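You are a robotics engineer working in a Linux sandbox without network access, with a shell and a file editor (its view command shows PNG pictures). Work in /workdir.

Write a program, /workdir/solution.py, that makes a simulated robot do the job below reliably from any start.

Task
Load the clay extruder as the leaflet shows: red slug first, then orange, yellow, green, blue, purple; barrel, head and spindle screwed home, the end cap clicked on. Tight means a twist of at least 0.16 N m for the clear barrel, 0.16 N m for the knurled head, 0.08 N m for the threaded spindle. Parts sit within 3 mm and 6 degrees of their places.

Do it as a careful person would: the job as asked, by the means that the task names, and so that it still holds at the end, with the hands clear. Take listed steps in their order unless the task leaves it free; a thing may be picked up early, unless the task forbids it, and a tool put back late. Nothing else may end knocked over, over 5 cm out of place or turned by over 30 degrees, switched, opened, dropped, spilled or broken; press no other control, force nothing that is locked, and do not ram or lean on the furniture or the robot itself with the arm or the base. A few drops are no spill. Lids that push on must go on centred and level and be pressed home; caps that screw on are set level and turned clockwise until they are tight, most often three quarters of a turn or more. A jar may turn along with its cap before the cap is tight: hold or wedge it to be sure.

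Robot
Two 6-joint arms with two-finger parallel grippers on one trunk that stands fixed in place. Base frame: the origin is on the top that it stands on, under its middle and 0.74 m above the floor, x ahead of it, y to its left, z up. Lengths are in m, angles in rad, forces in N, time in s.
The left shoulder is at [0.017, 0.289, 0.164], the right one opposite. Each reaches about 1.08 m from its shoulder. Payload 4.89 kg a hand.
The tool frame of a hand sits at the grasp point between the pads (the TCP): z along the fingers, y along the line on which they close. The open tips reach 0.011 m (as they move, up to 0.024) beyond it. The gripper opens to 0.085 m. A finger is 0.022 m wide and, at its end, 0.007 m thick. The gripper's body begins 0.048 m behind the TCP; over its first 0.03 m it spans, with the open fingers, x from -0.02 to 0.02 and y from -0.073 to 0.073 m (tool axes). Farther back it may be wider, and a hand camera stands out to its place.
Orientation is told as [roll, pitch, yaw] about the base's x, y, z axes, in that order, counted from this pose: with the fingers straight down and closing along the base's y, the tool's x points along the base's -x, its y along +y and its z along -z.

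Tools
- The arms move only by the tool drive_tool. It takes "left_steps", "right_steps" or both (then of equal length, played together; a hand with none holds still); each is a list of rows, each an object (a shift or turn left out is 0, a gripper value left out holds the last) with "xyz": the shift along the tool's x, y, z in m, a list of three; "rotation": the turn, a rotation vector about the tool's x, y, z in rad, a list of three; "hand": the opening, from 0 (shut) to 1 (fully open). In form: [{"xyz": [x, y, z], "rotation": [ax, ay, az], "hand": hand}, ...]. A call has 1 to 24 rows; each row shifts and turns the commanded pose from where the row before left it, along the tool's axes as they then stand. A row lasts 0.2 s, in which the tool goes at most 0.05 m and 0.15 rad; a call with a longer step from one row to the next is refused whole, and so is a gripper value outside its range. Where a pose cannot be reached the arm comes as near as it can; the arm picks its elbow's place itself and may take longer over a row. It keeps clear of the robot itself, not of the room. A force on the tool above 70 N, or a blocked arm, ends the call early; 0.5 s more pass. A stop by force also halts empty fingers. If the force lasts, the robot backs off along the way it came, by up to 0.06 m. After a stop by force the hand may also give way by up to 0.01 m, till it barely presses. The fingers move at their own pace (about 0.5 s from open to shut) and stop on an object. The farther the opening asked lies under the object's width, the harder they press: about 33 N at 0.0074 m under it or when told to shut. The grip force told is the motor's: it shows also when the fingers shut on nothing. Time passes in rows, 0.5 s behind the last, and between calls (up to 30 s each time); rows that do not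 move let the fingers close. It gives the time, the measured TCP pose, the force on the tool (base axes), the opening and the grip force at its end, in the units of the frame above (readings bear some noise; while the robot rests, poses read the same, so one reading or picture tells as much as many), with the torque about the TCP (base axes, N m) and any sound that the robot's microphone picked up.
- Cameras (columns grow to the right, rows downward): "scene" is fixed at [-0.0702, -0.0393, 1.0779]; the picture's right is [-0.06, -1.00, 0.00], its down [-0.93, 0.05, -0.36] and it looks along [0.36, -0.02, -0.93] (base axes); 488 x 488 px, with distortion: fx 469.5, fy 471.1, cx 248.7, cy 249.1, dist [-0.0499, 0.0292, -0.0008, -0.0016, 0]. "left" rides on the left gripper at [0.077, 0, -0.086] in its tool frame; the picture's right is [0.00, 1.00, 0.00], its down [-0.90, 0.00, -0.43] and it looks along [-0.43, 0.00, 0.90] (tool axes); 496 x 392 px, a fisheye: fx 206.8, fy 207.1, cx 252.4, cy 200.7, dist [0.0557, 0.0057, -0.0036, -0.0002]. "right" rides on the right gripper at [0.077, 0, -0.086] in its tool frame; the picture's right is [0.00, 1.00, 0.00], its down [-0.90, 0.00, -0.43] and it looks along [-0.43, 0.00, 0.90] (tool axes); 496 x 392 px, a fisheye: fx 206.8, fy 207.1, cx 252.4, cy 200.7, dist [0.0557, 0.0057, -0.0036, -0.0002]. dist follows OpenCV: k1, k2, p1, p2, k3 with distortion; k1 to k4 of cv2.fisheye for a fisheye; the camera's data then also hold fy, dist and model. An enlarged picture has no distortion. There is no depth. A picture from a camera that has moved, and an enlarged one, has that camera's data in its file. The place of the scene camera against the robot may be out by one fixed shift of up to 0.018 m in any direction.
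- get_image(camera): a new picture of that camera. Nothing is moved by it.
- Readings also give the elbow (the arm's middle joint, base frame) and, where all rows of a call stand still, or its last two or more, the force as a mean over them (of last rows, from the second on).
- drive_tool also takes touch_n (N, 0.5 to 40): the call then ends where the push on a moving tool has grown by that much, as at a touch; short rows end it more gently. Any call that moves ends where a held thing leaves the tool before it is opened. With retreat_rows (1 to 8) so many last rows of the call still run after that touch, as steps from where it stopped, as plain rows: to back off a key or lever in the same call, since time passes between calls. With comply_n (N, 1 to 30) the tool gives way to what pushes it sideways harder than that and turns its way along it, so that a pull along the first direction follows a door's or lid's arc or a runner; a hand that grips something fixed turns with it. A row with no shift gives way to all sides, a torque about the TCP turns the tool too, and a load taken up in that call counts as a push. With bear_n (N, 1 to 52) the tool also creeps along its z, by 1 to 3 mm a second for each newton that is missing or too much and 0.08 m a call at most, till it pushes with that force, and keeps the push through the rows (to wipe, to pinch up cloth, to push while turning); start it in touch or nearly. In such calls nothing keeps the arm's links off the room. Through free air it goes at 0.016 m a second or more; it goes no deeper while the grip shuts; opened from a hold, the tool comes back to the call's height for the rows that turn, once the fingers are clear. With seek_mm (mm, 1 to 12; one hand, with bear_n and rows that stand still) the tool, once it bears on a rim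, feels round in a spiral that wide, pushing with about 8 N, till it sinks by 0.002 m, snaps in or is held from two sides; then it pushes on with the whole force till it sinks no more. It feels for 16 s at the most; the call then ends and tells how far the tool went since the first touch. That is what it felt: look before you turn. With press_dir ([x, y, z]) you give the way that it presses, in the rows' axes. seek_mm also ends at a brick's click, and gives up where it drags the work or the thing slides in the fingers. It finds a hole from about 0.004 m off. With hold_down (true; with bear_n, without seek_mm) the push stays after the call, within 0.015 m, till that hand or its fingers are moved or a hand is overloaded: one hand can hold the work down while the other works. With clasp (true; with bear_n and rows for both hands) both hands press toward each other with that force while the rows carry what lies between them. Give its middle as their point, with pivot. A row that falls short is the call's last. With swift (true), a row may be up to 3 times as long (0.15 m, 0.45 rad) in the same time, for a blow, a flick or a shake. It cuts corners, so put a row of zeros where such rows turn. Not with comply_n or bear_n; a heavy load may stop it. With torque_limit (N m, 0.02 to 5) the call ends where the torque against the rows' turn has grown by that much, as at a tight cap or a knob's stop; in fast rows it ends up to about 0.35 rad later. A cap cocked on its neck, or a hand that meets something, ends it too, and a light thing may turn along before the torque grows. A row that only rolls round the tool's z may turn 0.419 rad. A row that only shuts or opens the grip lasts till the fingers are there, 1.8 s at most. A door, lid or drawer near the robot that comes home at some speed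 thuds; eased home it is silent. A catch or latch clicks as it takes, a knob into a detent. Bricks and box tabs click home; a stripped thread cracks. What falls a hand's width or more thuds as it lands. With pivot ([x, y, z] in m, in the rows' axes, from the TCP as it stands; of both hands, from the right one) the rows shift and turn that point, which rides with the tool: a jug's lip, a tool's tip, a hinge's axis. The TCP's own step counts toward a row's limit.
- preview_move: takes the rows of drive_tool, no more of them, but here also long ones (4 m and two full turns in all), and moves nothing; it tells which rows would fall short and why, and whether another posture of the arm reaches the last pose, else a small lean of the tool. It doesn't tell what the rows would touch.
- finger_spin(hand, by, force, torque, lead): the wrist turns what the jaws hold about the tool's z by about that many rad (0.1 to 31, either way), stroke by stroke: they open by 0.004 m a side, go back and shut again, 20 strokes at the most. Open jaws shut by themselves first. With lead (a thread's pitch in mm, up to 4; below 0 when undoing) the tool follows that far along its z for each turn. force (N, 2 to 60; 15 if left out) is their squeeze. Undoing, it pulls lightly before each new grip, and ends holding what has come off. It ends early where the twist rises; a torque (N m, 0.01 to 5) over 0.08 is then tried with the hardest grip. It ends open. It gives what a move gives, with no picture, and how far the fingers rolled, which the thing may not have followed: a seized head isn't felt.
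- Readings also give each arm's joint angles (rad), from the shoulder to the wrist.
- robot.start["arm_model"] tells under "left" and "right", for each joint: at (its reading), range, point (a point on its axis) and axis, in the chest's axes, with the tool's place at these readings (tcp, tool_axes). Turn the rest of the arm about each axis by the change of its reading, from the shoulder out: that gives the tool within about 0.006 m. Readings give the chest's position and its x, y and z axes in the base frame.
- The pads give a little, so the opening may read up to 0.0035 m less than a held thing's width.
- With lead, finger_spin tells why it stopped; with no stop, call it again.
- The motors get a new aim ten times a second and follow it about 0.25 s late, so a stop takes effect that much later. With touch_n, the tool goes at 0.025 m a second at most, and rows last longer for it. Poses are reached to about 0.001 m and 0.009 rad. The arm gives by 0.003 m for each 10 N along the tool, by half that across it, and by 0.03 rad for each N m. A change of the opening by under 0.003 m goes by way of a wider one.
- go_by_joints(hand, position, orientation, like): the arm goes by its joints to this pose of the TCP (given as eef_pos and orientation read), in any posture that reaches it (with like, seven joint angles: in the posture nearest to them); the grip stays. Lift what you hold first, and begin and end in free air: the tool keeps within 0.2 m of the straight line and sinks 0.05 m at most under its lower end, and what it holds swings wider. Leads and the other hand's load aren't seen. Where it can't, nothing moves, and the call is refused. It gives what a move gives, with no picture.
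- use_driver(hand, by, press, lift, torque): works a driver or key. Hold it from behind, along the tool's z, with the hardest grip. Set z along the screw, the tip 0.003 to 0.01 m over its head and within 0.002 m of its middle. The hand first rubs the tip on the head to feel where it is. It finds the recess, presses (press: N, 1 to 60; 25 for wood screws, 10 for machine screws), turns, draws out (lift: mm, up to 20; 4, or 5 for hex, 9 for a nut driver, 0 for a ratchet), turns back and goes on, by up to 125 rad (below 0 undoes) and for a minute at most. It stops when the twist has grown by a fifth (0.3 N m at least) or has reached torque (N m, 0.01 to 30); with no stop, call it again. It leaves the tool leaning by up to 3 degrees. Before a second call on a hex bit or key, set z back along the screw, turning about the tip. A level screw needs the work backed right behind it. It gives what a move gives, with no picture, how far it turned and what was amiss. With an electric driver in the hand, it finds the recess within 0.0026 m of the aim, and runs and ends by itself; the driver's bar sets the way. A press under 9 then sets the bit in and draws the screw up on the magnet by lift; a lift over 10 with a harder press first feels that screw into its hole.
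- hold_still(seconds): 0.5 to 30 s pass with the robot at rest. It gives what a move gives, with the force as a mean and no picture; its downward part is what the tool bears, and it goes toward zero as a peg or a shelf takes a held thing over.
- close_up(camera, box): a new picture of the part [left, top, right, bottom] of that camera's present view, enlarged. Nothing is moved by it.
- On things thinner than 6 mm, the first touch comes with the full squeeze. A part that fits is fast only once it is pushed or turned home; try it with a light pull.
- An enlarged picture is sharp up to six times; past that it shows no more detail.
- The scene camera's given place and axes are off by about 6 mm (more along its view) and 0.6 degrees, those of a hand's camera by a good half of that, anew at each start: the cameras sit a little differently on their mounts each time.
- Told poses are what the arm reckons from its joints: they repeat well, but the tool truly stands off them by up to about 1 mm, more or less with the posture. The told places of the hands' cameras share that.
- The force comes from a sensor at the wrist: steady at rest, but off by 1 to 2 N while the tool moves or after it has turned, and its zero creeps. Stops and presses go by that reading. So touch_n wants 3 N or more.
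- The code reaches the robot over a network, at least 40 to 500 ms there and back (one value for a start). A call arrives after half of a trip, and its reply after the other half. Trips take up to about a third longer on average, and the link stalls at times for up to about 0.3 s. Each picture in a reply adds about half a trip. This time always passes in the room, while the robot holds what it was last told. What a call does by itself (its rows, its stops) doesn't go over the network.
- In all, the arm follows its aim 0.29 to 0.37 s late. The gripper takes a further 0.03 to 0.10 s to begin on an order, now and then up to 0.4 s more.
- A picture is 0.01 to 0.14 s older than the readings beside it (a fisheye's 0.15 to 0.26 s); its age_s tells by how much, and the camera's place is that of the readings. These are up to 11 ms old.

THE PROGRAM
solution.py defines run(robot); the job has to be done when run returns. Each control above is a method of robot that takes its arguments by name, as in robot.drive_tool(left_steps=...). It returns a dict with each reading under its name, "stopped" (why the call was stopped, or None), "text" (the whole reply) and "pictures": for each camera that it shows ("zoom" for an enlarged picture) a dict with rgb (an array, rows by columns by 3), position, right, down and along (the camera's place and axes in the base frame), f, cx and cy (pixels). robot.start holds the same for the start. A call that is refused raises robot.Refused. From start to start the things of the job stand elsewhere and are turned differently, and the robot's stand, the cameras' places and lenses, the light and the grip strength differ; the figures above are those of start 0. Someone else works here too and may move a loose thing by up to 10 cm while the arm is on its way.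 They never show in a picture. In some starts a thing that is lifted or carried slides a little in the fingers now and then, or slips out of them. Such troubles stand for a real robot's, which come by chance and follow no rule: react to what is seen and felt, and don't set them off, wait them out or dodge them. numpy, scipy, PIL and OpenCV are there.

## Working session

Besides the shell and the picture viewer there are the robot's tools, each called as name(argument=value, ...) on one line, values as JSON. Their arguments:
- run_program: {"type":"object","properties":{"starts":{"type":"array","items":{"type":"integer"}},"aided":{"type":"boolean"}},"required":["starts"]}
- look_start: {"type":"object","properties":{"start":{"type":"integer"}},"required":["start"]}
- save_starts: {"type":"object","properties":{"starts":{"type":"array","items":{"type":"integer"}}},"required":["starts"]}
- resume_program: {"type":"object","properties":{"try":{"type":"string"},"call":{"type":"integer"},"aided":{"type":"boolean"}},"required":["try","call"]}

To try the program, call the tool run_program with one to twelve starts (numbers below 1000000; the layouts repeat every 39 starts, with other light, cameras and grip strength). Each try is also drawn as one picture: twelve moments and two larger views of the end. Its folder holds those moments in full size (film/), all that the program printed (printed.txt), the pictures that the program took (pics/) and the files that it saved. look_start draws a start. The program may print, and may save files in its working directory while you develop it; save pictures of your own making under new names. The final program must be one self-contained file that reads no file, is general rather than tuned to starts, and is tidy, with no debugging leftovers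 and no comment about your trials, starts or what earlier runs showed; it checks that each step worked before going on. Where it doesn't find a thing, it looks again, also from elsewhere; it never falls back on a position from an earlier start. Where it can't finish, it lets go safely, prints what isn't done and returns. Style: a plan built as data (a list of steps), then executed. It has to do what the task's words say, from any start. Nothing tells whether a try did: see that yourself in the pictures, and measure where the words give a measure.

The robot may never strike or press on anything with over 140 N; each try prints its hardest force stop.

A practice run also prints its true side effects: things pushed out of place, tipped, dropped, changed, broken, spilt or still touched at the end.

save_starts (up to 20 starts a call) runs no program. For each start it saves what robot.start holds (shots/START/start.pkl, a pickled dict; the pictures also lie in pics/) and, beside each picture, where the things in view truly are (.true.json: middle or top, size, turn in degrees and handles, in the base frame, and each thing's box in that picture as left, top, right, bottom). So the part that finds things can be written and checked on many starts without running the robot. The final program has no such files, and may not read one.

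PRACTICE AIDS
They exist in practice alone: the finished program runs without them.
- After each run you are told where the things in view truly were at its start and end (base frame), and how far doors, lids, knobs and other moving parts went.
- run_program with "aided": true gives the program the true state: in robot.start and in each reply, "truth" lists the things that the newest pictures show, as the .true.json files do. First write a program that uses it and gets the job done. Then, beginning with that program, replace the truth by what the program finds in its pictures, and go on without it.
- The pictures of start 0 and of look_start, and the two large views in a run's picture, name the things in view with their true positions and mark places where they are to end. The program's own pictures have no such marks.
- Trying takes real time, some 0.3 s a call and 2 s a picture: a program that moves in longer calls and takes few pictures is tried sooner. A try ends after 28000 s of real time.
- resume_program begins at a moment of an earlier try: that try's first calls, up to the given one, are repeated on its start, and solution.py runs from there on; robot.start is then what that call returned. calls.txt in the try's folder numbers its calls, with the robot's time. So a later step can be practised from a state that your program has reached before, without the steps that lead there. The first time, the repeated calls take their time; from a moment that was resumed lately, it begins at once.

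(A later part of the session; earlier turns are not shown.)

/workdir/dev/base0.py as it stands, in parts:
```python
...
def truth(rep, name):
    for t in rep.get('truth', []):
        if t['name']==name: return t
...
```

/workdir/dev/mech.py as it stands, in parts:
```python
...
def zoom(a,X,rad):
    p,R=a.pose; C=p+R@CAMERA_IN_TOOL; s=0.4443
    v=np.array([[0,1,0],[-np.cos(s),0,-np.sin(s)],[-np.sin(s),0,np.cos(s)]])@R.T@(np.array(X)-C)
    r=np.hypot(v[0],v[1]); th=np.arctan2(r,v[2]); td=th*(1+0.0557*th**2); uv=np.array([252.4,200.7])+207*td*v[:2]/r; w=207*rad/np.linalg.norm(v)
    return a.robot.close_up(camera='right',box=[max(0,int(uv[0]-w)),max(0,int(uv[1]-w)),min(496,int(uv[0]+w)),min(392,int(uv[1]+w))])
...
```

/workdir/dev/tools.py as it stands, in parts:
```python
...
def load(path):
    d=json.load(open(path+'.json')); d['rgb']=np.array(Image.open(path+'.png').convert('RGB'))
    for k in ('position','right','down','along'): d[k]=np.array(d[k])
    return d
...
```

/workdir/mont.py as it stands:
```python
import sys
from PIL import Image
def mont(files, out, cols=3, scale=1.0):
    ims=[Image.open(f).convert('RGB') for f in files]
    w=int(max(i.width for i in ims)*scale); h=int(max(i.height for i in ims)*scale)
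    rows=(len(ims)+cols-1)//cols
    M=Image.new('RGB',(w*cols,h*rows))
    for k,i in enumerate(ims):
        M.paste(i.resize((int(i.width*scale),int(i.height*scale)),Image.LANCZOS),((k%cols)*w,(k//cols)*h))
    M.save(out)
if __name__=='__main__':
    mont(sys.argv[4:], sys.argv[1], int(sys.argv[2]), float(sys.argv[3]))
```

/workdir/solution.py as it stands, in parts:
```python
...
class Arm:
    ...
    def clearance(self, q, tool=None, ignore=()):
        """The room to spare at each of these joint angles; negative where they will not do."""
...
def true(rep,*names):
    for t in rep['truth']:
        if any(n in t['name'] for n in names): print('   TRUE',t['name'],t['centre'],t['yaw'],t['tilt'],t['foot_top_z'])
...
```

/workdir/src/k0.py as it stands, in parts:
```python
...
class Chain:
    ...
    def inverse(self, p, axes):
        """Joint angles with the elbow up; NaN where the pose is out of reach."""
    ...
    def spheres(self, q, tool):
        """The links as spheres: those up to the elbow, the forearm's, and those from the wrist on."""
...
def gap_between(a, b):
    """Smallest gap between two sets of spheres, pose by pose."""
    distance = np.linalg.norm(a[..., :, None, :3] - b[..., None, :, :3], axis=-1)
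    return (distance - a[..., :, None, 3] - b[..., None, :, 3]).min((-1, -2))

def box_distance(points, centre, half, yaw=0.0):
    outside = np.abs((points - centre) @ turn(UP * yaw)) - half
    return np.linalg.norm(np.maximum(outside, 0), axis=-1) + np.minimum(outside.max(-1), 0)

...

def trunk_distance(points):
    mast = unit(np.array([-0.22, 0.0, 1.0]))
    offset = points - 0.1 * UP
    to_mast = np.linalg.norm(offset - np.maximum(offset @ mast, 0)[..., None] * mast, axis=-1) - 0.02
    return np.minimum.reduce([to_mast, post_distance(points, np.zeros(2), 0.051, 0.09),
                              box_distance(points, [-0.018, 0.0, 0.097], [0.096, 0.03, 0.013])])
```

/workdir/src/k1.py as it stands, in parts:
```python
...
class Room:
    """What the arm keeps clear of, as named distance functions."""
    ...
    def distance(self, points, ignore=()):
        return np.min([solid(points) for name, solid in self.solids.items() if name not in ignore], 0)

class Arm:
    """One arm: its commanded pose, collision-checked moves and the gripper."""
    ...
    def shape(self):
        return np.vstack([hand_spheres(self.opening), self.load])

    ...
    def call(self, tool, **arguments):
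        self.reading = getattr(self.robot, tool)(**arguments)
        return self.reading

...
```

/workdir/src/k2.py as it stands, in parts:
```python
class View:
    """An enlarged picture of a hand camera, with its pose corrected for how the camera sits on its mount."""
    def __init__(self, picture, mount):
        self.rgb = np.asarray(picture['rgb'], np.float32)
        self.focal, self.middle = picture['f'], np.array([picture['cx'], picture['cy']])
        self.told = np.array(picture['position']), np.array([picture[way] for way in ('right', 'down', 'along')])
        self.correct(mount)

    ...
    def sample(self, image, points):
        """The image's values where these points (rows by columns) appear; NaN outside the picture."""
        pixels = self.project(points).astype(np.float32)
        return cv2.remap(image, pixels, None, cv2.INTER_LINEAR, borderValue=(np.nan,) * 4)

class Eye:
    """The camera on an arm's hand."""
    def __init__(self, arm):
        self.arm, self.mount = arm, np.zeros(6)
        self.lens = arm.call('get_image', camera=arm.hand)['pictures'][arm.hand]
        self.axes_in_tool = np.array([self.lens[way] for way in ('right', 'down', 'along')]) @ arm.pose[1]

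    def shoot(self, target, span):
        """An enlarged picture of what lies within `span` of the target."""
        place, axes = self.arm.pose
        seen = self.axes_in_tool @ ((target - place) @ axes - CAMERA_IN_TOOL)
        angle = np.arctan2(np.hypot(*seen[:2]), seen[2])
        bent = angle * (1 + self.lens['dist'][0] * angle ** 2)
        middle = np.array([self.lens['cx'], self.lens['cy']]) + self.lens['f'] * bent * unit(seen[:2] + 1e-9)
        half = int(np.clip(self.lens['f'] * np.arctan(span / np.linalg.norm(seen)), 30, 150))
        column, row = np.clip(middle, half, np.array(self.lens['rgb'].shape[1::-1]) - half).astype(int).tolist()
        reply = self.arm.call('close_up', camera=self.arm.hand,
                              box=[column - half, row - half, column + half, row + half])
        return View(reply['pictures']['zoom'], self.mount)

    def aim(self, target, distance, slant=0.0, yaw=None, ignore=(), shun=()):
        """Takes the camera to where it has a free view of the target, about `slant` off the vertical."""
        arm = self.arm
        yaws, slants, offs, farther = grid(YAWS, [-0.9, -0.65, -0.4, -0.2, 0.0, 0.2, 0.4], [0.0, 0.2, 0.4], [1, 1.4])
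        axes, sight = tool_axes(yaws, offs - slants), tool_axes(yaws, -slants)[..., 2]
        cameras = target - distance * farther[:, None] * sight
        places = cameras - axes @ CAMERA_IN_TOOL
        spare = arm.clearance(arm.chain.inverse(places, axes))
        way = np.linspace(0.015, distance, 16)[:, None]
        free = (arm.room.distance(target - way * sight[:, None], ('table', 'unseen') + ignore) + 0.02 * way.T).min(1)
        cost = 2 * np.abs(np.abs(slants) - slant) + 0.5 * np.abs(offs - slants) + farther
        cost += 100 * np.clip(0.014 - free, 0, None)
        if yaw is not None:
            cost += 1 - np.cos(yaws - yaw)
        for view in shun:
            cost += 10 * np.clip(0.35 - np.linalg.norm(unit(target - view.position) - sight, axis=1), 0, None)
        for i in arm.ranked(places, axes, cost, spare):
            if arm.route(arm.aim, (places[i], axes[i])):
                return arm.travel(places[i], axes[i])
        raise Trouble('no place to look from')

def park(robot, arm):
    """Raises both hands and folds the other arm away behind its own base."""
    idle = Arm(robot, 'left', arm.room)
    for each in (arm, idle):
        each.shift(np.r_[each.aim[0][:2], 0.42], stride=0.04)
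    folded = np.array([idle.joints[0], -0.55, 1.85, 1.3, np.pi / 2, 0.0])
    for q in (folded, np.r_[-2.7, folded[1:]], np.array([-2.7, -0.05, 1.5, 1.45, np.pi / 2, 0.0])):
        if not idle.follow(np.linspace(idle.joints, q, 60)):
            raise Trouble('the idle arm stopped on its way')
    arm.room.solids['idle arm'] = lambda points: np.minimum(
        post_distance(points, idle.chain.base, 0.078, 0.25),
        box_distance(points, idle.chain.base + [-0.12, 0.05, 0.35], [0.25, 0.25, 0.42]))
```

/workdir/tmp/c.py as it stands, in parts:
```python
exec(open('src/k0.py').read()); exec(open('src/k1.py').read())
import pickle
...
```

```bash
cd /workdir && python3 - <<'EOF'
s=open('src/k2.py').read()
i=s.index("    arm.room.solids['idle arm']")
s=s[:i]+'''    root, fore, _ = idle.chain.spheres(idle.joints, idle.shape())
    balls = np.vstack([root[0, [1, 2, 3, 4, 6, 8, 10, 12, 14, 16, 19, 20, 22]], fore[0, [2, 4]]])
    arm.room.solids['idle arm'] = lambda points: ball_distance(points, balls) - 0.008
'''
open('src/k2.py','w').write(s)
s=open('src/k0.py').read()
s=s.replace('''def trunk_distance(points):''','''def ball_distance(points, balls):
    return np.min([np.linalg.norm(points - ball[:3], axis=-1) - ball[3] for ball in balls], 0)

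def trunk_distance(points):''')
open('src/k0.py','w').write(s)
EOF
cat > dev/s1.py <<'EOF'
import json, time
def run(robot):
    room=Room(); arm=Arm(robot,'right',room); truth={t['name']:t for t in robot.start['truth']}
    park(robot,arm)
    room.solids['unseen']=lambda P:np.minimum.reduce([P[...,2]-0.13, box_distance(P,[0.6,0,0],[0.22,1,0.27]), 0.63-P[...,0]])
    eye=Eye(arm)
    for x,y in [(0.41,-0.42),(0.13,-0.42),(0.13,-0.09),(0.41,-0.09),(0.41,0.24),(0.13,0.24)]:
        t=time.time(); P=np.array([x,y,0]); eye.aim(P,0.42); t1=time.time(); v=eye.shoot(P,0.19)
        for t_ in arm.reading['truth']: truth[t_['name']]=t_
        print(np.round(v.position,2).tolist(),np.round(arm.reading['right_orientation'],2).tolist(),round(v.focal),round(t1-t,1),round(time.time()-t1,1),arm.reading['t'],end=' | ')
    json.dump(truth,open('truth.json','w'))
EOF
cat src/k0.py src/k1.py src/k2.py dev/s1.py > solution.py
```

```text
(no output)
```

run_program(starts=[1,8], aided=true)

```text
start 1: the program crashed; ended at 17 s after 7 calls; force stops 0; side effects: none; picture: runs/019_start1/film.png
truly, at the start (base frame, m): brass die middle [0.364, 0.114, 0.006], turned 26.0 degrees; seal ring middle [0.377, -0.01, 0.004], turned 129.0 degrees; red clay slug middle [0.152, -0.298, 0.009], turned 87.0 degrees; orange clay slug middle [0.253, -0.436, 0.006], turned 64.0 degrees; yellow clay slug middle [0.125, -0.152, 0.006], turned 129.0 degrees; green clay slug middle [0.518, -0.289, 0.006], turned 54.0 degrees; blue clay slug middle [0.145, -0.089, 0.006], turned -102.0 degrees; purple clay slug middle [0.396, -0.076, 0.006], turned 83.0 degrees; white piston middle [0.377, 0.228, 0.008], turned 106.0 degrees; hand wheel middle [0.422, -0.172, 0.006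], turned -80.0 degrees; clear barrel middle [0.034, -0.129, 0.056], turned -43.0 degrees; knurled head middle [0.202, 0.084, 0.011], turned 71.0 degrees; threaded spindle middle [0.331, -0.24, 0.058], turned -105.0 degrees; teal end cap middle [0.081, 0.098, 0.008], turned -154.0 degrees; extruder leaflet middle [0.572, -0.043, 0.133], turned -91.0 degrees; drilled pine block middle [0.331, -0.24, 0.018], turned -105.0 degrees
truly, at the end (base frame, m): brass die middle [0.364, 0.114, 0.006], turned 26.0 degrees; seal ring middle [0.377, -0.01, 0.004], turned 129.0 degrees; red clay slug middle [0.152, -0.298, 0.009], turned 87.0 degrees; orange clay slug middle [0.253, -0.436, 0.006], turned 64.0 degrees; yellow clay slug middle [0.125, -0.152, 0.006], turned 129.0 degrees; green clay slug middle [0.518, -0.289, 0.006], turned 54.0 degrees; blue clay slug middle [0.145, -0.089, 0.006], turned -102.0 degrees; purple clay slug middle [0.396, -0.076, 0.006], turned 83.0 degrees; white piston middle [0.377, 0.228, 0.008], turned 106.0 degrees; hand wheel middle [0.422, -0.172, 0.006], turned -80.0 degrees; clear barrel middle [0.034, -0.129, 0.056], turned -43.0 degrees; knurled head middle [0.202, 0.084, 0.011], turned 71.0 degrees; threaded spindle middle [0.331, -0.24, 0.058], turned -105.0 degrees; teal end cap middle [0.081, 0.098, 0.008], turned -154.0 degrees
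Traceback (most recent call last):
  File "solution.py", line 401, in run
    eye=Eye(arm)
  File "solution.py", line 348, in __init__
    self.axes_in_tool = np.array([self.lens[way] for way in ('right', 'down', 'along')]) @ arm.pose[1]
                                                                                           ^^^^^^^^
  File "solution.py", line 163, in pose
    axes = Rotation.from_euler('xyz', self.reading[self.hand + '_orientation']).as_matrix() @ FINGERS_DOWN
                                      ~~~~~~~~~~~~^^^^^^^^^^^^^^^^^^^^^^^^^^^^
KeyError: 'right_orientation'

start 8: the program crashed; ended at 17 s after 7 calls; force stops 0; side effects: none; picture: runs/019_start8/film.png
truly, at the start (base frame, m): brass die middle [0.166, -0.044, 0.006], turned -14.0 degrees; seal ring middle [0.348, -0.107, 0.004], turned -94.0 degrees; red clay slug middle [0.412, -0.228, 0.006], turned 42.0 degrees; orange clay slug middle [0.4, -0.312, 0.006], turned -45.0 degrees; yellow clay slug middle [0.225, -0.164, 0.012], turned -109.0 degrees; green clay slug middle [0.076, -0.104, 0.006], turned -18.0 degrees; blue clay slug middle [0.134, -0.253, 0.012], turned 14.0 degrees; purple clay slug middle [0.428, -0.08, 0.006], turned 76.0 degrees; white piston middle [0.361, 0.046, 0.008], turned 149.0 degrees; hand wheel middle [0.31, -0.314, 0.006], turned 51.0 degrees; clear barrel middle [0.199, 0.213, 0.017], turned -108.0 degrees; knurled head middle [0.345, 0.218, 0.011], turned 178.0 degrees; threaded spindle middle [0.312, -0.191, 0.058], turned -114.0 degrees; teal end cap middle [0.28, 0.102, 0.008], turned -30.0 degrees; extruder leaflet middle [0.563, -0.042, 0.133], turned -89.0 degrees; drilled pine block middle [0.312, -0.191, 0.018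], turned -114.0 degrees
truly, at the end (base frame, m): brass die middle [0.166, -0.044, 0.006], turned -14.0 degrees; seal ring middle [0.348, -0.107, 0.004], turned -94.0 degrees; red clay slug middle [0.412, -0.228, 0.006], turned 42.0 degrees; orange clay slug middle [0.4, -0.312, 0.006], turned -45.0 degrees; yellow clay slug middle [0.225, -0.164, 0.012], turned -109.0 degrees; green clay slug middle [0.076, -0.104, 0.006], turned -18.0 degrees; blue clay slug middle [0.134, -0.253, 0.012], turned 14.0 degrees; purple clay slug middle [0.428, -0.08, 0.006], turned 76.0 degrees; white piston middle [0.361, 0.046, 0.008], turned 149.0 degrees; hand wheel middle [0.31, -0.314, 0.006], turned 51.0 degrees; clear barrel middle [0.199, 0.213, 0.017], turned -108.0 degrees; knurled head middle [0.345, 0.218, 0.011], turned 178.0 degrees; threaded spindle middle [0.312, -0.191, 0.058], turned -114.0 degrees; teal end cap middle [0.28, 0.102, 0.008], turned -30.0 degrees
Traceback (most recent call last):
  File "solution.py", line 401, in run
    eye=Eye(arm)
  File "solution.py", line 348, in __init__
    self.axes_in_tool = np.array([self.lens[way] for way in ('right', 'down', 'along')]) @ arm.pose[1]
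                                                                                           ^^^^^^^^
  File "solution.py", line 163, in pose
    axes = Rotation.from_euler('xyz', self.reading[self.hand + '_orientation']).as_matrix() @ FINGERS_DOWN
                                      ~~~~~~~~~~~~^^^^^^^^^^^^^^^^^^^^^^^^^^^^
KeyError: 'right_orientation'
```

```bash
cd /workdir; python3 mont.py tmp/a.png 6 0.55 $(for r in $(ls -d runs/* | tail -2); do ls $r/pics/*zoom.png; done); ls $(ls -d runs/* | tail -1)
```

```text
calls.txt
film
film.png
pics
printed.txt
solution.pyls: cannot access 'runs/019_start1/pics/*zoom.png': No such file or directory
ls: cannot access 'runs/019_start8/pics/*zoom.png': No such file or directory
Traceback (most recent call last):
  File "/workdir/mont.py", line 12, in <module>
    mont(sys.argv[4:], sys.argv[1], int(sys.argv[2]), float(sys.argv[3]))
    ~~~~^^^^^^^^^^^^^^^^^^^^^^^^^^^^^^^^^^^^^^^^^^^^^^^^^^^^^^^^^^^^^^^^^
  File "/workdir/mont.py", line 5, in mont
    w=int(max(i.width for i in ims)*scale); h=int(max(i.height for i in ims)*scale)
          ~~~^^^^^^^^^^^^^^^^^^^^^^
ValueError: max() iterable argument is empty
```

View /workdir/tmp/a.png

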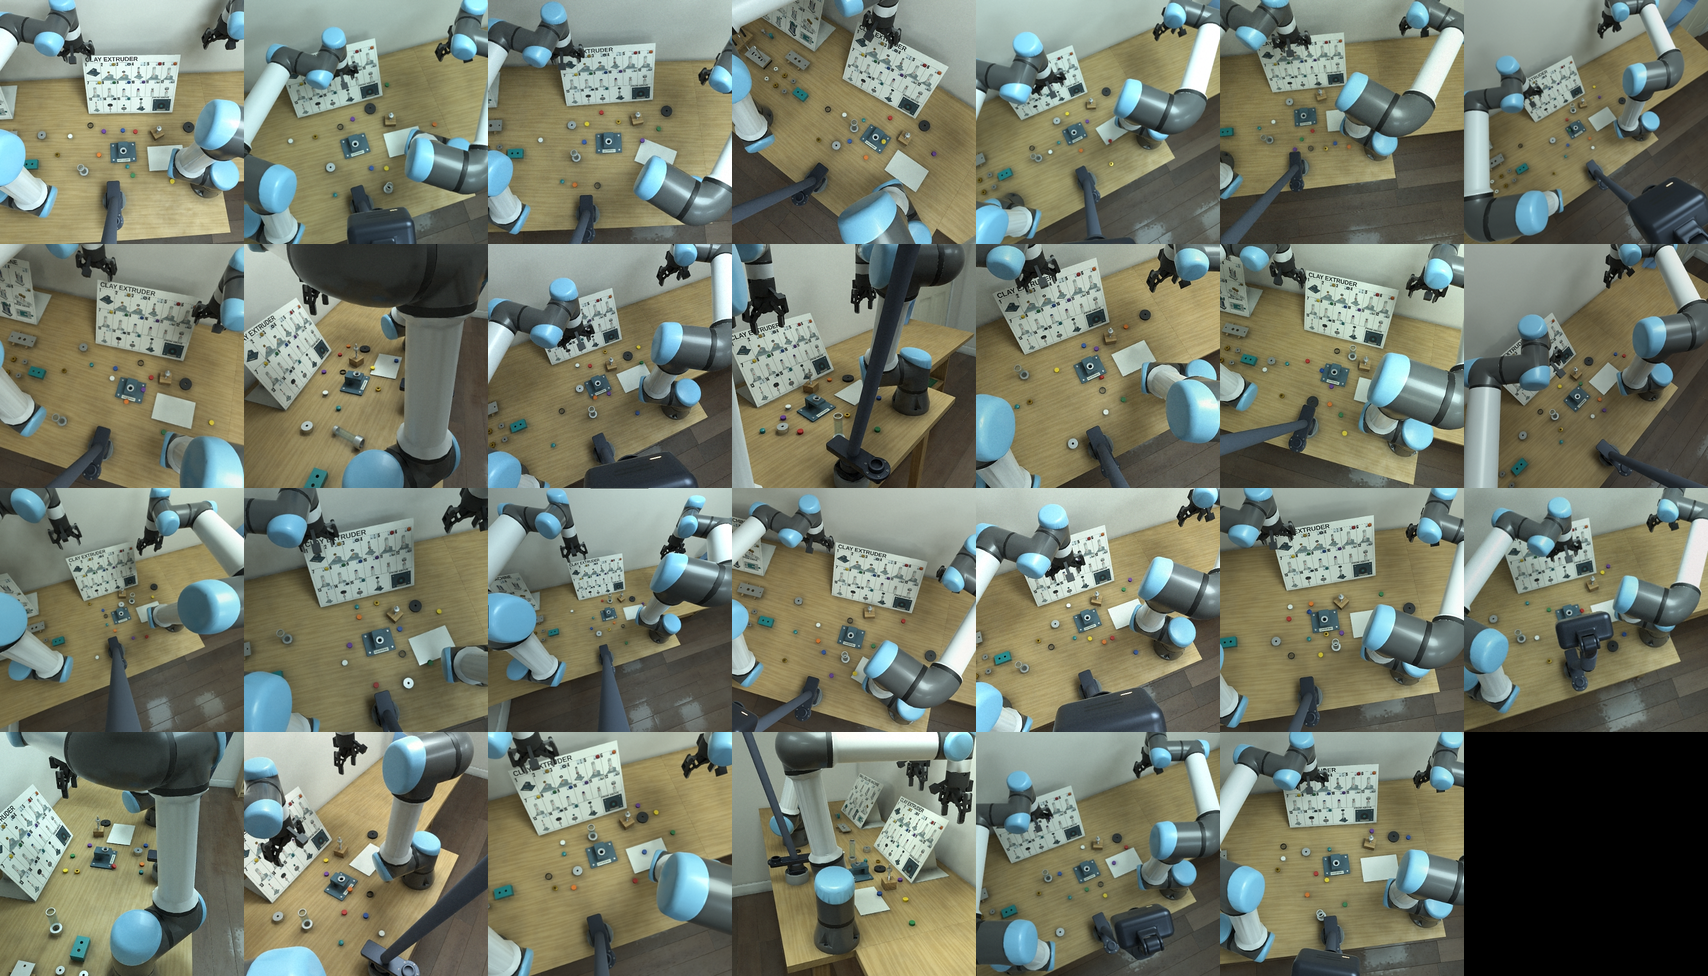

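```bash
cd /workdir && python3 - <<'EOF'
s=open('src/k2.py').read()
s=s.replace("arm.call('get_image', camera=arm.hand)","arm.robot.get_image(camera=arm.hand)")
s=s.replace("""self.arm.call('close_up', camera=self.arm.hand,
                              box=[column - half, row - half, column + half, row + half])""","""self.arm.robot.close_up(camera=self.arm.hand,
                                        box=[column - half, row - half, column + half, row + half])""")
open('src/k2.py','w').write(s)
EOF
cat > dev/spy.py <<'EOF'
import json, time
class Spy:
    def __init__(self,robot):
        self.r=robot; self.start=robot.start; self.Refused=robot.Refused; self.truth={t['name']:t for t in robot.start.get('truth',[])}; self.last=[]; self.shots=[]
    def __getattr__(self,n):
        f=getattr(self.r,n)
        def g(**k):
            rep=f(**k)
            if rep.get('pictures') and 'truth' in rep:
                self.last=rep['truth']
                for t in rep['truth']: self.truth[t['name']]=t
            return rep
        return g
EOF
cat > dev/s1.py <<'EOF'
def run(robot):
    robot=Spy(robot); room=Room(); arm=Arm(robot,'right',room)
    park(robot,arm)
    room.solids['unseen']=lambda P:np.minimum.reduce([P[...,2]-0.13, box_distance(P,[0.6,0,0],[0.22,1,0.27]), 0.63-P[...,0]])
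    eye=Eye(arm)
    for x,y in [(0.41,-0.42),(0.13,-0.42),(0.13,-0.09),(0.41,-0.09),(0.41,0.24),(0.13,0.24)]:
        t=time.time(); P=np.array([x,y,0]); eye.aim(P,0.42); t1=time.time(); v=eye.shoot(P,0.19)
        print(np.round(v.position,2).tolist(),np.round(arm.reading['right_orientation'],2).tolist(),round(v.focal),round(t1-t,1),round(time.time()-t1,1),arm.reading['t'],end=' | ')
    json.dump(robot.truth,open('truth.json','w'))
EOF
cat src/k0.py src/k1.py src/k2.py dev/spy.py dev/s1.py > solution.py
```

```text
(no output)
```

run_program(starts=[1], aided=true)

```text
start 1: the program crashed; ended at 17 s after 7 calls; force stops 0; side effects: none; picture: runs/020_start1/film.png
truly, at the start (base frame, m): brass die middle [0.364, 0.114, 0.006], turned 26.0 degrees; seal ring middle [0.377, -0.01, 0.004], turned 129.0 degrees; red clay slug middle [0.152, -0.298, 0.009], turned 87.0 degrees; orange clay slug middle [0.253, -0.436, 0.006], turned 64.0 degrees; yellow clay slug middle [0.125, -0.152, 0.006], turned 129.0 degrees; green clay slug middle [0.518, -0.289, 0.006], turned 54.0 degrees; blue clay slug middle [0.145, -0.089, 0.006], turned -102.0 degrees; purple clay slug middle [0.396, -0.076, 0.006], turned 83.0 degrees; white piston middle [0.377, 0.228, 0.008], turned 106.0 degrees; hand wheel middle [0.422, -0.172, 0.006], turned -80.0 degrees; clear barrel middle [0.034, -0.129, 0.056], turned -43.0 degrees; knurled head middle [0.202, 0.084, 0.011], turned 71.0 degrees; threaded spindle middle [0.331, -0.24, 0.058], turned -105.0 degrees; teal end cap middle [0.081, 0.098, 0.008], turned -154.0 degrees; extruder leaflet middle [0.572, -0.043, 0.133], turned -91.0 degrees; drilled pine block middle [0.331, -0.24, 0.018], turned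 -105.0 degrees
truly, at the end (base frame, m): brass die middle [0.364, 0.114, 0.006], turned 26.0 degrees; seal ring middle [0.377, -0.01, 0.004], turned 129.0 degrees; red clay slug middle [0.152, -0.298, 0.009], turned 87.0 degrees; orange clay slug middle [0.253, -0.436, 0.006], turned 64.0 degrees; yellow clay slug middle [0.125, -0.152, 0.006], turned 129.0 degrees; green clay slug middle [0.518, -0.289, 0.006], turned 54.0 degrees; blue clay slug middle [0.145, -0.089, 0.006], turned -102.0 degrees; purple clay slug middle [0.396, -0.076, 0.006], turned 83.0 degrees; white piston middle [0.377, 0.228, 0.008], turned 106.0 degrees; hand wheel middle [0.422, -0.172, 0.006], turned -80.0 degrees; clear barrel middle [0.034, -0.129, 0.056], turned -43.0 degrees; knurled head middle [0.202, 0.084, 0.011], turned 71.0 degrees; threaded spindle middle [0.331, -0.24, 0.058], turned -105.0 degrees; teal end cap middle [0.081, 0.098, 0.008], turned -154.0 degrees
Traceback (most recent call last):
  File "solution.py", line 415, in run
    t=time.time(); P=np.array([x,y,0]); eye.aim(P,0.42); t1=time.time(); v=eye.shoot(P,0.19)
                                        ~~~~~~~^^^^^^^^
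  File "solution.py", line 382, in aim
    raise Trouble('no place to look from')
<run_path>.Trouble: no place to look from
```

```bash
cd /workdir; python3 mont.py tmp/a.png 3 1 $(for r in $(ls -d runs/* | tail -1); do ls $r/pics/*zoom.png; done); ls $(ls -d runs/* | tail -1)
```

```text
calls.txt
film
film.png
pics
printed.txt
solution.pyls: cannot access 'runs/020_start1/pics/*zoom.png': No such file or directory
Traceback (most recent call last):
  File "/workdir/mont.py", line 12, in <module>
    mont(sys.argv[4:], sys.argv[1], int(sys.argv[2]), float(sys.argv[3]))
    ~~~~^^^^^^^^^^^^^^^^^^^^^^^^^^^^^^^^^^^^^^^^^^^^^^^^^^^^^^^^^^^^^^^^^
  File "/workdir/mont.py", line 5, in mont
    w=int(max(i.width for i in ims)*scale); h=int(max(i.height for i in ims)*scale)
          ~~~^^^^^^^^^^^^^^^^^^^^^^
ValueError: max() iterable argument is empty
```

```bash
cd /workdir && cat > dev/mock.py <<'EOF'
import pickle, json, glob, numpy as np
from scipy.spatial.transform import Rotation as Rot_
np.set_printoptions(precision=3,suppress=True,linewidth=200)
def truth_of(n):
    T={}
    for f in glob.glob(f'/workdir/shots/{n}/pics/*.true.json'):
        for t in json.load(open(f))['things']: T[t['name']]=t
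    for f in glob.glob(f'/workdir/runs/*_start{n}/truth.json'):
        for k,t in json.load(open(f)).items(): T.setdefault(k,t)
    return T
class Mock:
    class Refused(Exception): pass
    def __init__(s,n):
        s.start=pickle.load(open(f'/workdir/shots/{n}/start.pkl','rb')); s.start['truth']=list(truth_of(n).values()); s.t=0
        F=np.diag([-1.,1,-1]); s.F=F
        s.p={h:np.array(s.start[h+'_eef_pos']) for h in ('left','right')}; s.R={h:Rot_.from_euler('xyz',s.start[h+'_orientation']).as_matrix()@F for h in ('left','right')}; s.o={h:0.085 for h in s.p}
    def rep(s):
        d=dict(stopped=None,text='',t=round(s.t,1),pictures={})
        for h in s.p: d.update({h+'_eef_pos':s.p[h].tolist(),h+'_orientation':Rot_.from_matrix(s.R[h]@s.F).as_euler('xyz').tolist(),h+'_opening':s.o[h],h+'_wrist_force':[0,0,0]})
        return d
    def drive_tool(s,**k):
        for h in s.p:
            rows=k.get(h+'_steps',[]); assert len(rows)<=24
            for r in rows:
                x=np.array(r.get('xyz',[0,0,0])); w=np.array(r.get('rotation',[0,0,0])); assert np.linalg.norm(x)<=0.05 and np.linalg.norm(w)<=0.15,(x,w)
                s.p[h]=s.p[h]+s.R[h]@x; s.R[h]=s.R[h]@Rot_.from_rotvec(w).as_matrix(); s.t+=0.2
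                if 'hand' in r: s.o[h]=r['hand']*0.085
        s.t+=0.8
        return s.rep()
    def cam(s,h):
        a=0.4443; A=np.array([[0,1,0],[-np.cos(a),0,-np.sin(a)],[-np.sin(a),0,np.cos(a)]])@s.R[h].T
        return dict(s.start['pictures'][h],position=s.p[h]+s.R[h]@[0.077,0,-0.086],right=A[0],down=A[1],along=A[2])
    def get_image(s,camera): return dict(pictures={camera:s.cam(camera)})
    def close_up(s,camera,box):
        assert box[0]>=0 and box[1]>=0 and box[2]<=496 and box[3]<=392,box
        return dict(pictures={'zoom':dict(s.cam(camera),rgb=np.zeros((496,496,3),np.uint8))})
EOF
cat > tmp/c.py <<'EOF'
exec(open('solution.py').read()); exec(open('dev/mock.py').read())
import os; os.chdir('tmp')
robot=Mock(1); room=Room(); arm=Arm(robot,'right',room); park(robot,arm)
room.solids['unseen']=lambda P:np.minimum.reduce([P[...,2]-0.13, box_distance(P,[0.6,0,0],[0.22,1,0.27]), 0.63-P[...,0]])
print(arm.clearance(arm.joints))
root,fore,end=arm.chain.spheres(arm.joints,arm.shape())
for k,f in room.solids.items(): print(k,[(f(x[0,:,:3])-x[0,:,3]).min().round(3) for x in (root[:,5:],fore,end)])
EOF
python3 tmp/c.py
```

```text
[-0.041]
table [np.float64(0.102), np.float64(0.518), np.float64(0.409)]
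trunk [np.float64(0.147), np.float64(0.262), np.float64(0.525)]
idle arm [np.float64(0.49), np.float64(0.646), np.float64(0.758)]
unseen [np.float64(-0.029), np.float64(0.341), np.float64(0.139)]
```

```bash
cd /workdir && sed -i 's/np.minimum.reduce(\[P\[...,2\]-0.13,/np.minimum.reduce([np.maximum(P[...,2]-0.13,-post_distance(P,arm.chain.base,0.27,1.0)),/' dev/s1.py && cat src/k0.py src/k1.py src/k2.py dev/spy.py dev/s1.py > solution.py && cat > tmp/c.py <<'EOF'
exec(open('solution.py').read()); exec(open('dev/mock.py').read())
import os; os.chdir('tmp')
for n in (1,6,21,7): run(Mock(n)); print()
for n in range(27):
    T=truth_of(n); print(n,[round(float(np.hypot(T[k]['centre'][0]-0.06,T[k]['centre'][1]+0.42)),2) if k in T else None for k in ('clear barrel','threaded spindle')],end='; ')
EOF
time python3 tmp/c.py
```

```text
[0.41, -0.42, 0.42] [0.0, 0.0, 0.26] 207 0.2 0.0 17.4 | [0.13, -0.42, 0.42] [-0.0, 0.2, 0.52] 207 0.1 0.0 20.2 | [0.13, -0.09, 0.42] [0.0, 0.0, -2.36] 207 0.1 0.0 27.6 | [0.41, -0.09, 0.42] [0.0, 0.0, -2.88] 207 0.1 0.0 30.2 | [0.41, 0.24, 0.42] [0.0, 0.0, -2.62] 207 0.1 0.0 33.0 | [0.13, 0.24, 0.42] [0.0, 0.0, 2.88] 207 0.1 0.0 35.8 | 
[0.41, -0.42, 0.42] [0.0, 0.0, 0.0] 207 0.1 0.0 16.2 | [0.13, -0.42, 0.42] [-0.0, 0.2, 0.52] 207 0.1 0.0 19.0 | [0.13, -0.09, 0.42] [0.0, 0.0, -2.36] 207 0.1 0.0 26.4 | [0.41, -0.09, 0.42] [-0.0, 0.0, -2.88] 207 0.1 0.0 29.0 | [0.41, 0.24, 0.42] [0.0, 0.0, -2.62] 207 0.1 0.0 31.8 | [0.13, 0.24, 0.42] [0.0, 0.0, 2.88] 207 0.1 0.0 34.6 | 
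[0.41, -0.42, 0.42] [0.0, 0.0, 0.52] 207 0.1 0.0 18.0 | [0.13, -0.42, 0.42] [0.0, 0.2, 0.52] 207 0.1 0.0 20.8 | [0.13, -0.09, 0.42] [0.0, 0.0, -2.36] 207 0.1 0.0 28.2 | [0.41, -0.09, 0.42] [0.0, 0.0, -2.88] 207 0.1 0.0 30.8 | [0.41, 0.24, 0.42] [-0.0, 0.0, -2.62] 207 0.1 0.0 33.6 | [0.13, 0.24, 0.42] [0.0, 0.0, 2.88] 207 0.1 0.0 36.4 | 
[0.41, -0.42, 0.42] [0.0, 0.0, -0.26] 207 0.1 0.0 16.8 | [0.13, -0.42, 0.42] [0.0, 0.2, 0.52] 207 0.1 0.0 19.6 | [0.13, -0.09, 0.42] [0.0, 0.0, -2.36] 207 0.1 0.0 27.0 | [0.41, -0.09, 0.42] [-0.0, 0.0, -2.88] 207 0.1 0.0 29.6 | [0.41, 0.24, 0.42] [0.0, 0.0, -2.62] 207 0.1 0.0 32.4 | [0.13, 0.24, 0.42] [0.0, 0.0, 2.88] 207 0.1 0.0 35.2 | 
0 [0.56, 0.31]; 1 [0.29, 0.33]; 2 [0.51, 0.41]; 3 [0.49, 0.39]; 4 [0.63, 0.38]; 5 [0.57, 0.41]; 6 [0.49, 0.45]; 7 [0.61, 0.38]; 8 [0.65, 0.34]; 9 [0.42, 0.39]; 10 [0.35, 0.43]; 11 [0.69, 0.39]; 12 [0.45, 0.38]; 13 [0.54, 0.42]; 14 [0.31, 0.4]; 15 [0.79, 0.41]; 16 [0.46, 0.41]; 17 [0.35, 0.48]; 18 [0.68, 0.41]; 19 [0.32, 0.41]; 20 [0.64, 0.39]; 21 [0.8, 0.34]; 22 [0.51, 0.37]; 23 [0.48, 0.4]; 24 [0.55, 0.37]; 25 [0.64, 0.45]; 26 [0.46, 0.4]; 
real	0m3.175s
user	0m3.088s
sys	0m0.260s
```

```bash
cd /workdir && sed -i 's/eye.aim(P,0.42)/eye.aim(P,0.42,yaw=0.0)/; s/eye.shoot(P,0.19)/eye.shoot(P,0.2)/' dev/s1.py && cat src/k0.py src/k1.py src/k2.py dev/spy.py dev/s1.py > solution.py && python3 tmp/c.py | head -2
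```

```text
[0.41, -0.42, 0.42] [0.0, 0.0, 0.0] 207 0.2 0.0 17.2 | [0.13, -0.42, 0.42] [0.0, 0.4, 0.26] 207 0.1 0.0 20.0 | [0.13, -0.09, 0.42] [0.0, 0.0, 0.0] 207 0.1 0.0 23.2 | [0.41, -0.09, 0.42] [0.0, 0.0, 0.0] 207 0.1 0.0 25.8 | [0.41, 0.24, 0.42] [0.0, 0.0, 0.0] 207 0.1 0.0 28.8 | [0.13, 0.24, 0.42] [0.0, 0.0, 0.0] 207 0.1 0.0 31.4 | 
[0.41, -0.42, 0.42] [0.0, 0.0, 0.0] 207 0.1 0.0 16.2 | [0.13, -0.42, 0.42] [-0.0, 0.4, 0.26] 207 0.1 0.0 19.0 | [0.13, -0.09, 0.42] [0.0, 0.0, 0.0] 207 0.1 0.0 22.2 | [0.41, -0.09, 0.42] [0.0, 0.0, 0.0] 207 0.1 0.0 24.8 | [0.41, 0.24, 0.42] [0.0, 0.0, 0.0] 207 0.1 0.0 27.8 | [0.13, 0.24, 0.42] [0.0, 0.0, 0.0] 207 0.1 0.0 30.4 | 
```

run_program(starts=[1], aided=true)

```text
start 1: the program ran to its end; ended at 38 s after 19 calls; force stops 0; side effects: none; picture: runs/021_start1/film.png
truly, at the start (base frame, m): brass die middle [0.364, 0.114, 0.006], turned 26.0 degrees; seal ring middle [0.377, -0.01, 0.004], turned 129.0 degrees; red clay slug middle [0.152, -0.298, 0.009], turned 87.0 degrees; orange clay slug middle [0.253, -0.436, 0.006], turned 64.0 degrees; yellow clay slug middle [0.125, -0.152, 0.006], turned 129.0 degrees; green clay slug middle [0.518, -0.289, 0.006], turned 54.0 degrees; blue clay slug middle [0.145, -0.089, 0.006], turned -102.0 degrees; purple clay slug middle [0.396, -0.076, 0.006], turned 83.0 degrees; white piston middle [0.377, 0.228, 0.008], turned 106.0 degrees; hand wheel middle [0.422, -0.172, 0.006], turned -80.0 degrees; clear barrel middle [0.034, -0.129, 0.056], turned -43.0 degrees; knurled head middle [0.202, 0.084, 0.011], turned 71.0 degrees; threaded spindle middle [0.331, -0.24, 0.058], turned -105.0 degrees; teal end cap middle [0.081, 0.098, 0.008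], turned -154.0 degrees; extruder leaflet middle [0.572, -0.043, 0.133], turned -91.0 degrees; drilled pine block middle [0.331, -0.24, 0.018], turned -105.0 degrees
truly, at the end (base frame, m): brass die middle [0.364, 0.114, 0.006], turned 26.0 degrees; seal ring middle [0.377, -0.01, 0.004], turned 129.0 degrees; red clay slug middle [0.152, -0.298, 0.009], turned 87.0 degrees; orange clay slug middle [0.253, -0.436, 0.006], turned 64.0 degrees; yellow clay slug middle [0.125, -0.152, 0.006], turned 129.0 degrees; green clay slug middle [0.518, -0.289, 0.006], turned 54.0 degrees; blue clay slug middle [0.145, -0.089, 0.006], turned -102.0 degrees; purple clay slug middle [0.396, -0.076, 0.006], turned 83.0 degrees; white piston middle [0.377, 0.228, 0.008], turned 106.0 degrees; hand wheel middle [0.422, -0.172, 0.006], turned -80.0 degrees; clear barrel middle [0.034, -0.129, 0.056], turned -43.0 degrees; knurled head middle [0.202, 0.084, 0.011], turned 71.0 degrees; threaded spindle middle [0.331, -0.24, 0.058], turned -105.0 degrees; teal end cap middle [0.081, 0.098, 0.008], turned -154.0 degrees; gear cover middle [0.23, 0.38, 0.013], turned -90.0 degrees; thumb nut middle [0.195, 0.457, 0.009], turned 90.0 degrees
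[0.41, -0.42, 0.42] [-0.0, 0.0, 0.0] 405 1.1 1.0 19.1 | [0.13, -0.42, 0.42] [0.0, 0.39, 0.26] 495 1.5 0.8 22.7 | [0.13, -0.09, 0.42] [0.0, 0.0, 0.0] 405 1.7 1.2 26.7 | [0.41, -0.09, 0.42] [0.0, 0.0, 0.0] 403 1.4 0.8 30.0 | [0.41, 0.24, 0.42] [0.0, 0.0, 0.0] 405 1.7 1.0 33.9 | [0.13, 0.24, 0.42] [0.0, -0.0, 0.0] 402 1.3 0.8 37.3 |
```

```bash
cd /workdir; python3 mont.py tmp/a.png 3 1 $(for r in $(ls -d runs/* | tail -1); do ls $r/pics/*zoom.png; done); ls $(ls -d runs/* | tail -1)
```

```text
calls.txt
film
film.png
pics
printed.txt
solution.py
truth.json
```

View /workdir/tmp/a.png

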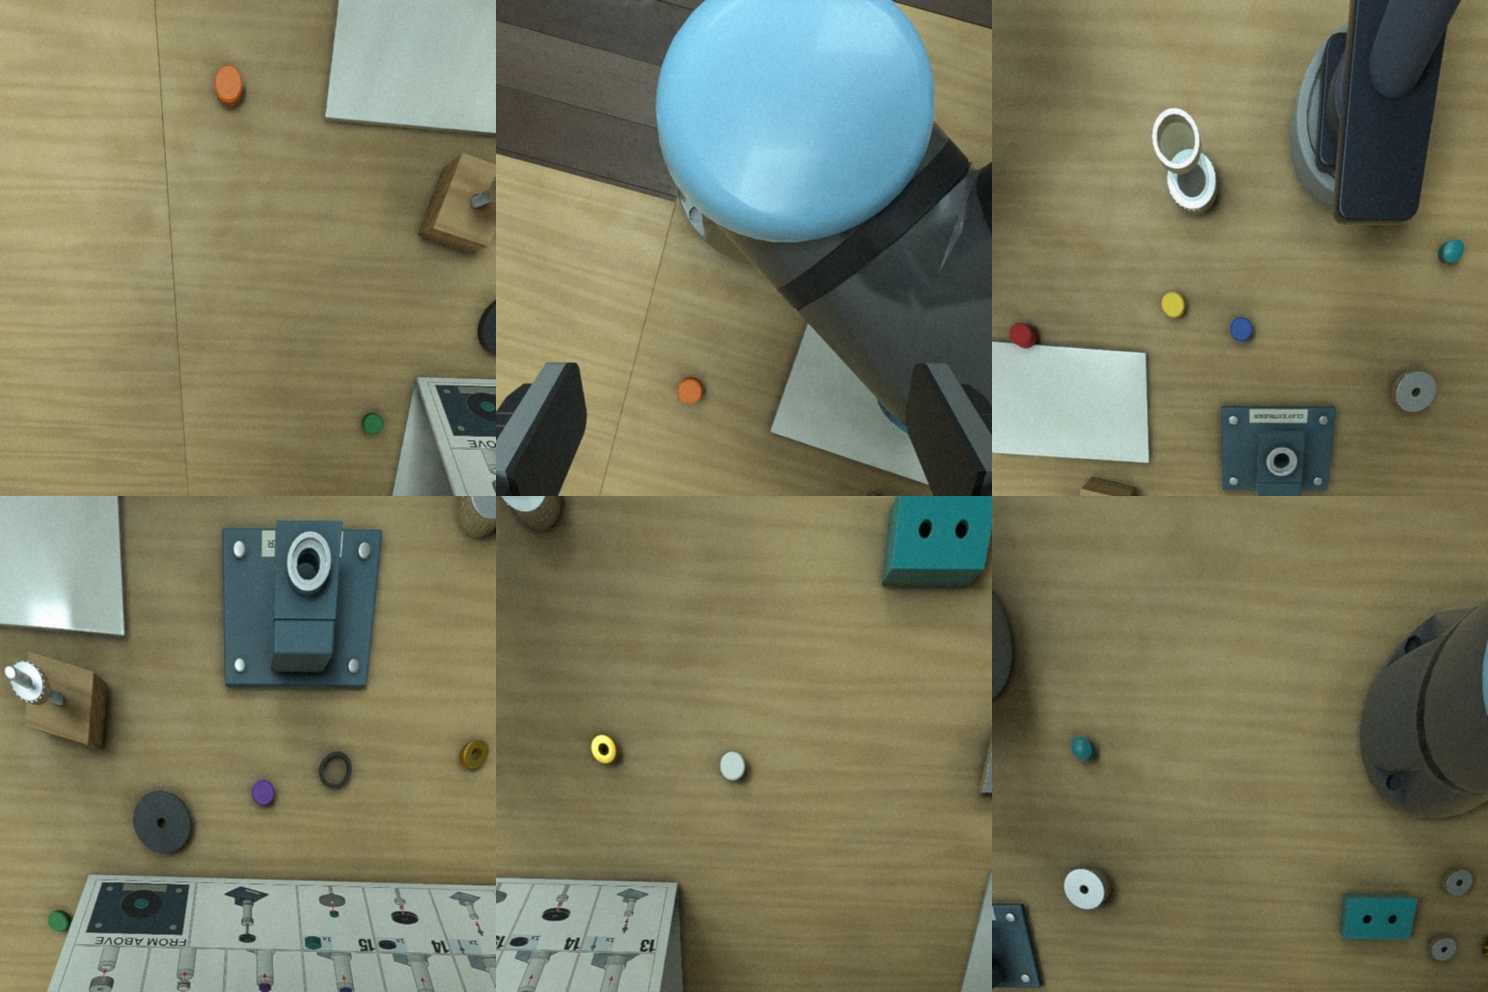

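```bash
cd /workdir && python3 - <<'EOF'
s=open('src/k2.py').read()
s=s.replace('''        spare = arm.clearance(arm.chain.inverse(places, axes))
        way = np.linspace(0.015, distance, 16)[:, None]
        free = (arm.room.distance(target - way * sight[:, None], ('table', 'unseen') + ignore) + 0.02 * way.T).min(1)
''','''        q = arm.chain.inverse(places, axes)
        spare = arm.clearance(q)
        way = target - np.linspace(0.02, distance, 14)[:, None] * sight[:, None]
        free = np.minimum(arm.room.distance(way, ('table', 'unseen') + ignore).min(1),
                          gap_between(np.insert(way, 3, 0.0, -1), arm.chain.spheres(q, arm.load)[0]) - 0.08 * distance)
''')
s=s.replace('''        self.rgb = np.asarray(picture['rgb'], np.float32)
''','''        red, green, blue = np.moveaxis(np.log(cv2.GaussianBlur(np.float32(picture['rgb']), (0, 0), 1.0) + 15), -1, 0)
        self.tones = np.dstack([(red + green + blue) / 3, red - green, blue - green])
''')
open('src/k2.py','w').write(s)
EOF
cat > tmp/c.py <<'EOF'
exec(open('src/k0.py').read()); exec(open('src/k1.py').read()); exec(open('src/k2.py').read()); exec(open('dev/mock.py').read())
from PIL import Image
def loadpic(f):
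    d=json.load(open(f[:-4]+'.json')); d['rgb']=np.array(Image.open(f).convert('RGB')); return d
T=truth_of(1)
for f in sorted(glob.glob('runs/021_start1/pics/*zoom.png')):
    v=View(loadpic(f),np.zeros(6)); w=np.median(v.tones.reshape(-1,3),0); print('wood',w)
    P={k:np.r_[t['centre'][:2],t['foot_top_z'][1]]+([0.007,0,0] if 'die' in k else [0.012,0,0] if ('head' in k or 'wheel' in k or 'ring' in k) else 0) for k,t in T.items()}
    P['base']=np.array([0.27,-0.11,0.008]); P['tile']=np.array([0.22,-0.25,0.006])
    for k,p in P.items():
        x=v.sample(v.tones,p[None,None])[0,0]
        if np.isfinite(x[0]): print('   ',k,x-w)
EOF
python3 tmp/c.py
```

```text
wood [ 4.933  0.058 -0.303]
    orange clay slug [-0.082  0.356 -0.148]
    green clay slug [-0.504 -0.726 -0.108]
    drilled pine block [-0.285 -0.014  0.079]
    white glazed tile [ 0.315 -0.152  0.254]
    tile [ 0.295 -0.148  0.264]
wood [ 4.91  -0.003 -0.092]
    red clay slug [-0.499 -0.096  0.071]
    orange clay slug [-0.08   0.465 -0.449]
    white glazed tile [-0.622  0.027 -0.086]
    tile [-0.932 -0.013 -0.07 ]
wood [ 4.814  0.05  -0.289]
    red clay slug [-0.426  0.826  0.247]
    yellow clay slug [ 0.228 -0.012 -0.579]
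    blue clay slug [-0.163 -0.442  0.754]
    clear barrel [-0.149 -0.042  0.076]
    knurled head [-0.021 -0.141  0.255]
    teal end cap [-0.054 -0.069  0.012]
    white glazed tile [ 0.514 -0.153  0.245]
    base [-0.381 -0.255  0.288]
    tile [ 0.536 -0.148  0.253]
wood [ 4.875  0.047 -0.283]
    brass die [-0.618  0.114 -0.622]
    seal ring [-0.324 -0.014  0.038]
    green clay slug [-0.301 -0.724 -0.131]
    purple clay slug [-0.175  0.196  0.871]
    hand wheel [-0.56  -0.159  0.292]
    threaded spindle [-0.108  0.009 -0.014]
    drilled pine block [-0.204  0.004  0.041]
    base [-0.301 -0.234  0.305]
    tile [ 0.375 -0.148  0.245]
wood [ 4.825  0.06  -0.311]
    brass die [-1.453  0.199 -0.418]
    white piston [ 0.544 -0.158  0.275]
    gear cover [-0.289 -1.181  0.316]
wood [ 4.754  0.055 -0.305]
    knurled head [ 0.593 -0.17   0.311]
    teal end cap [-0.193 -0.783  0.307]
    gear cover [-0.453 -1.118  0.312]
    thumb nut [-0.181 -0.134  0.255]
```

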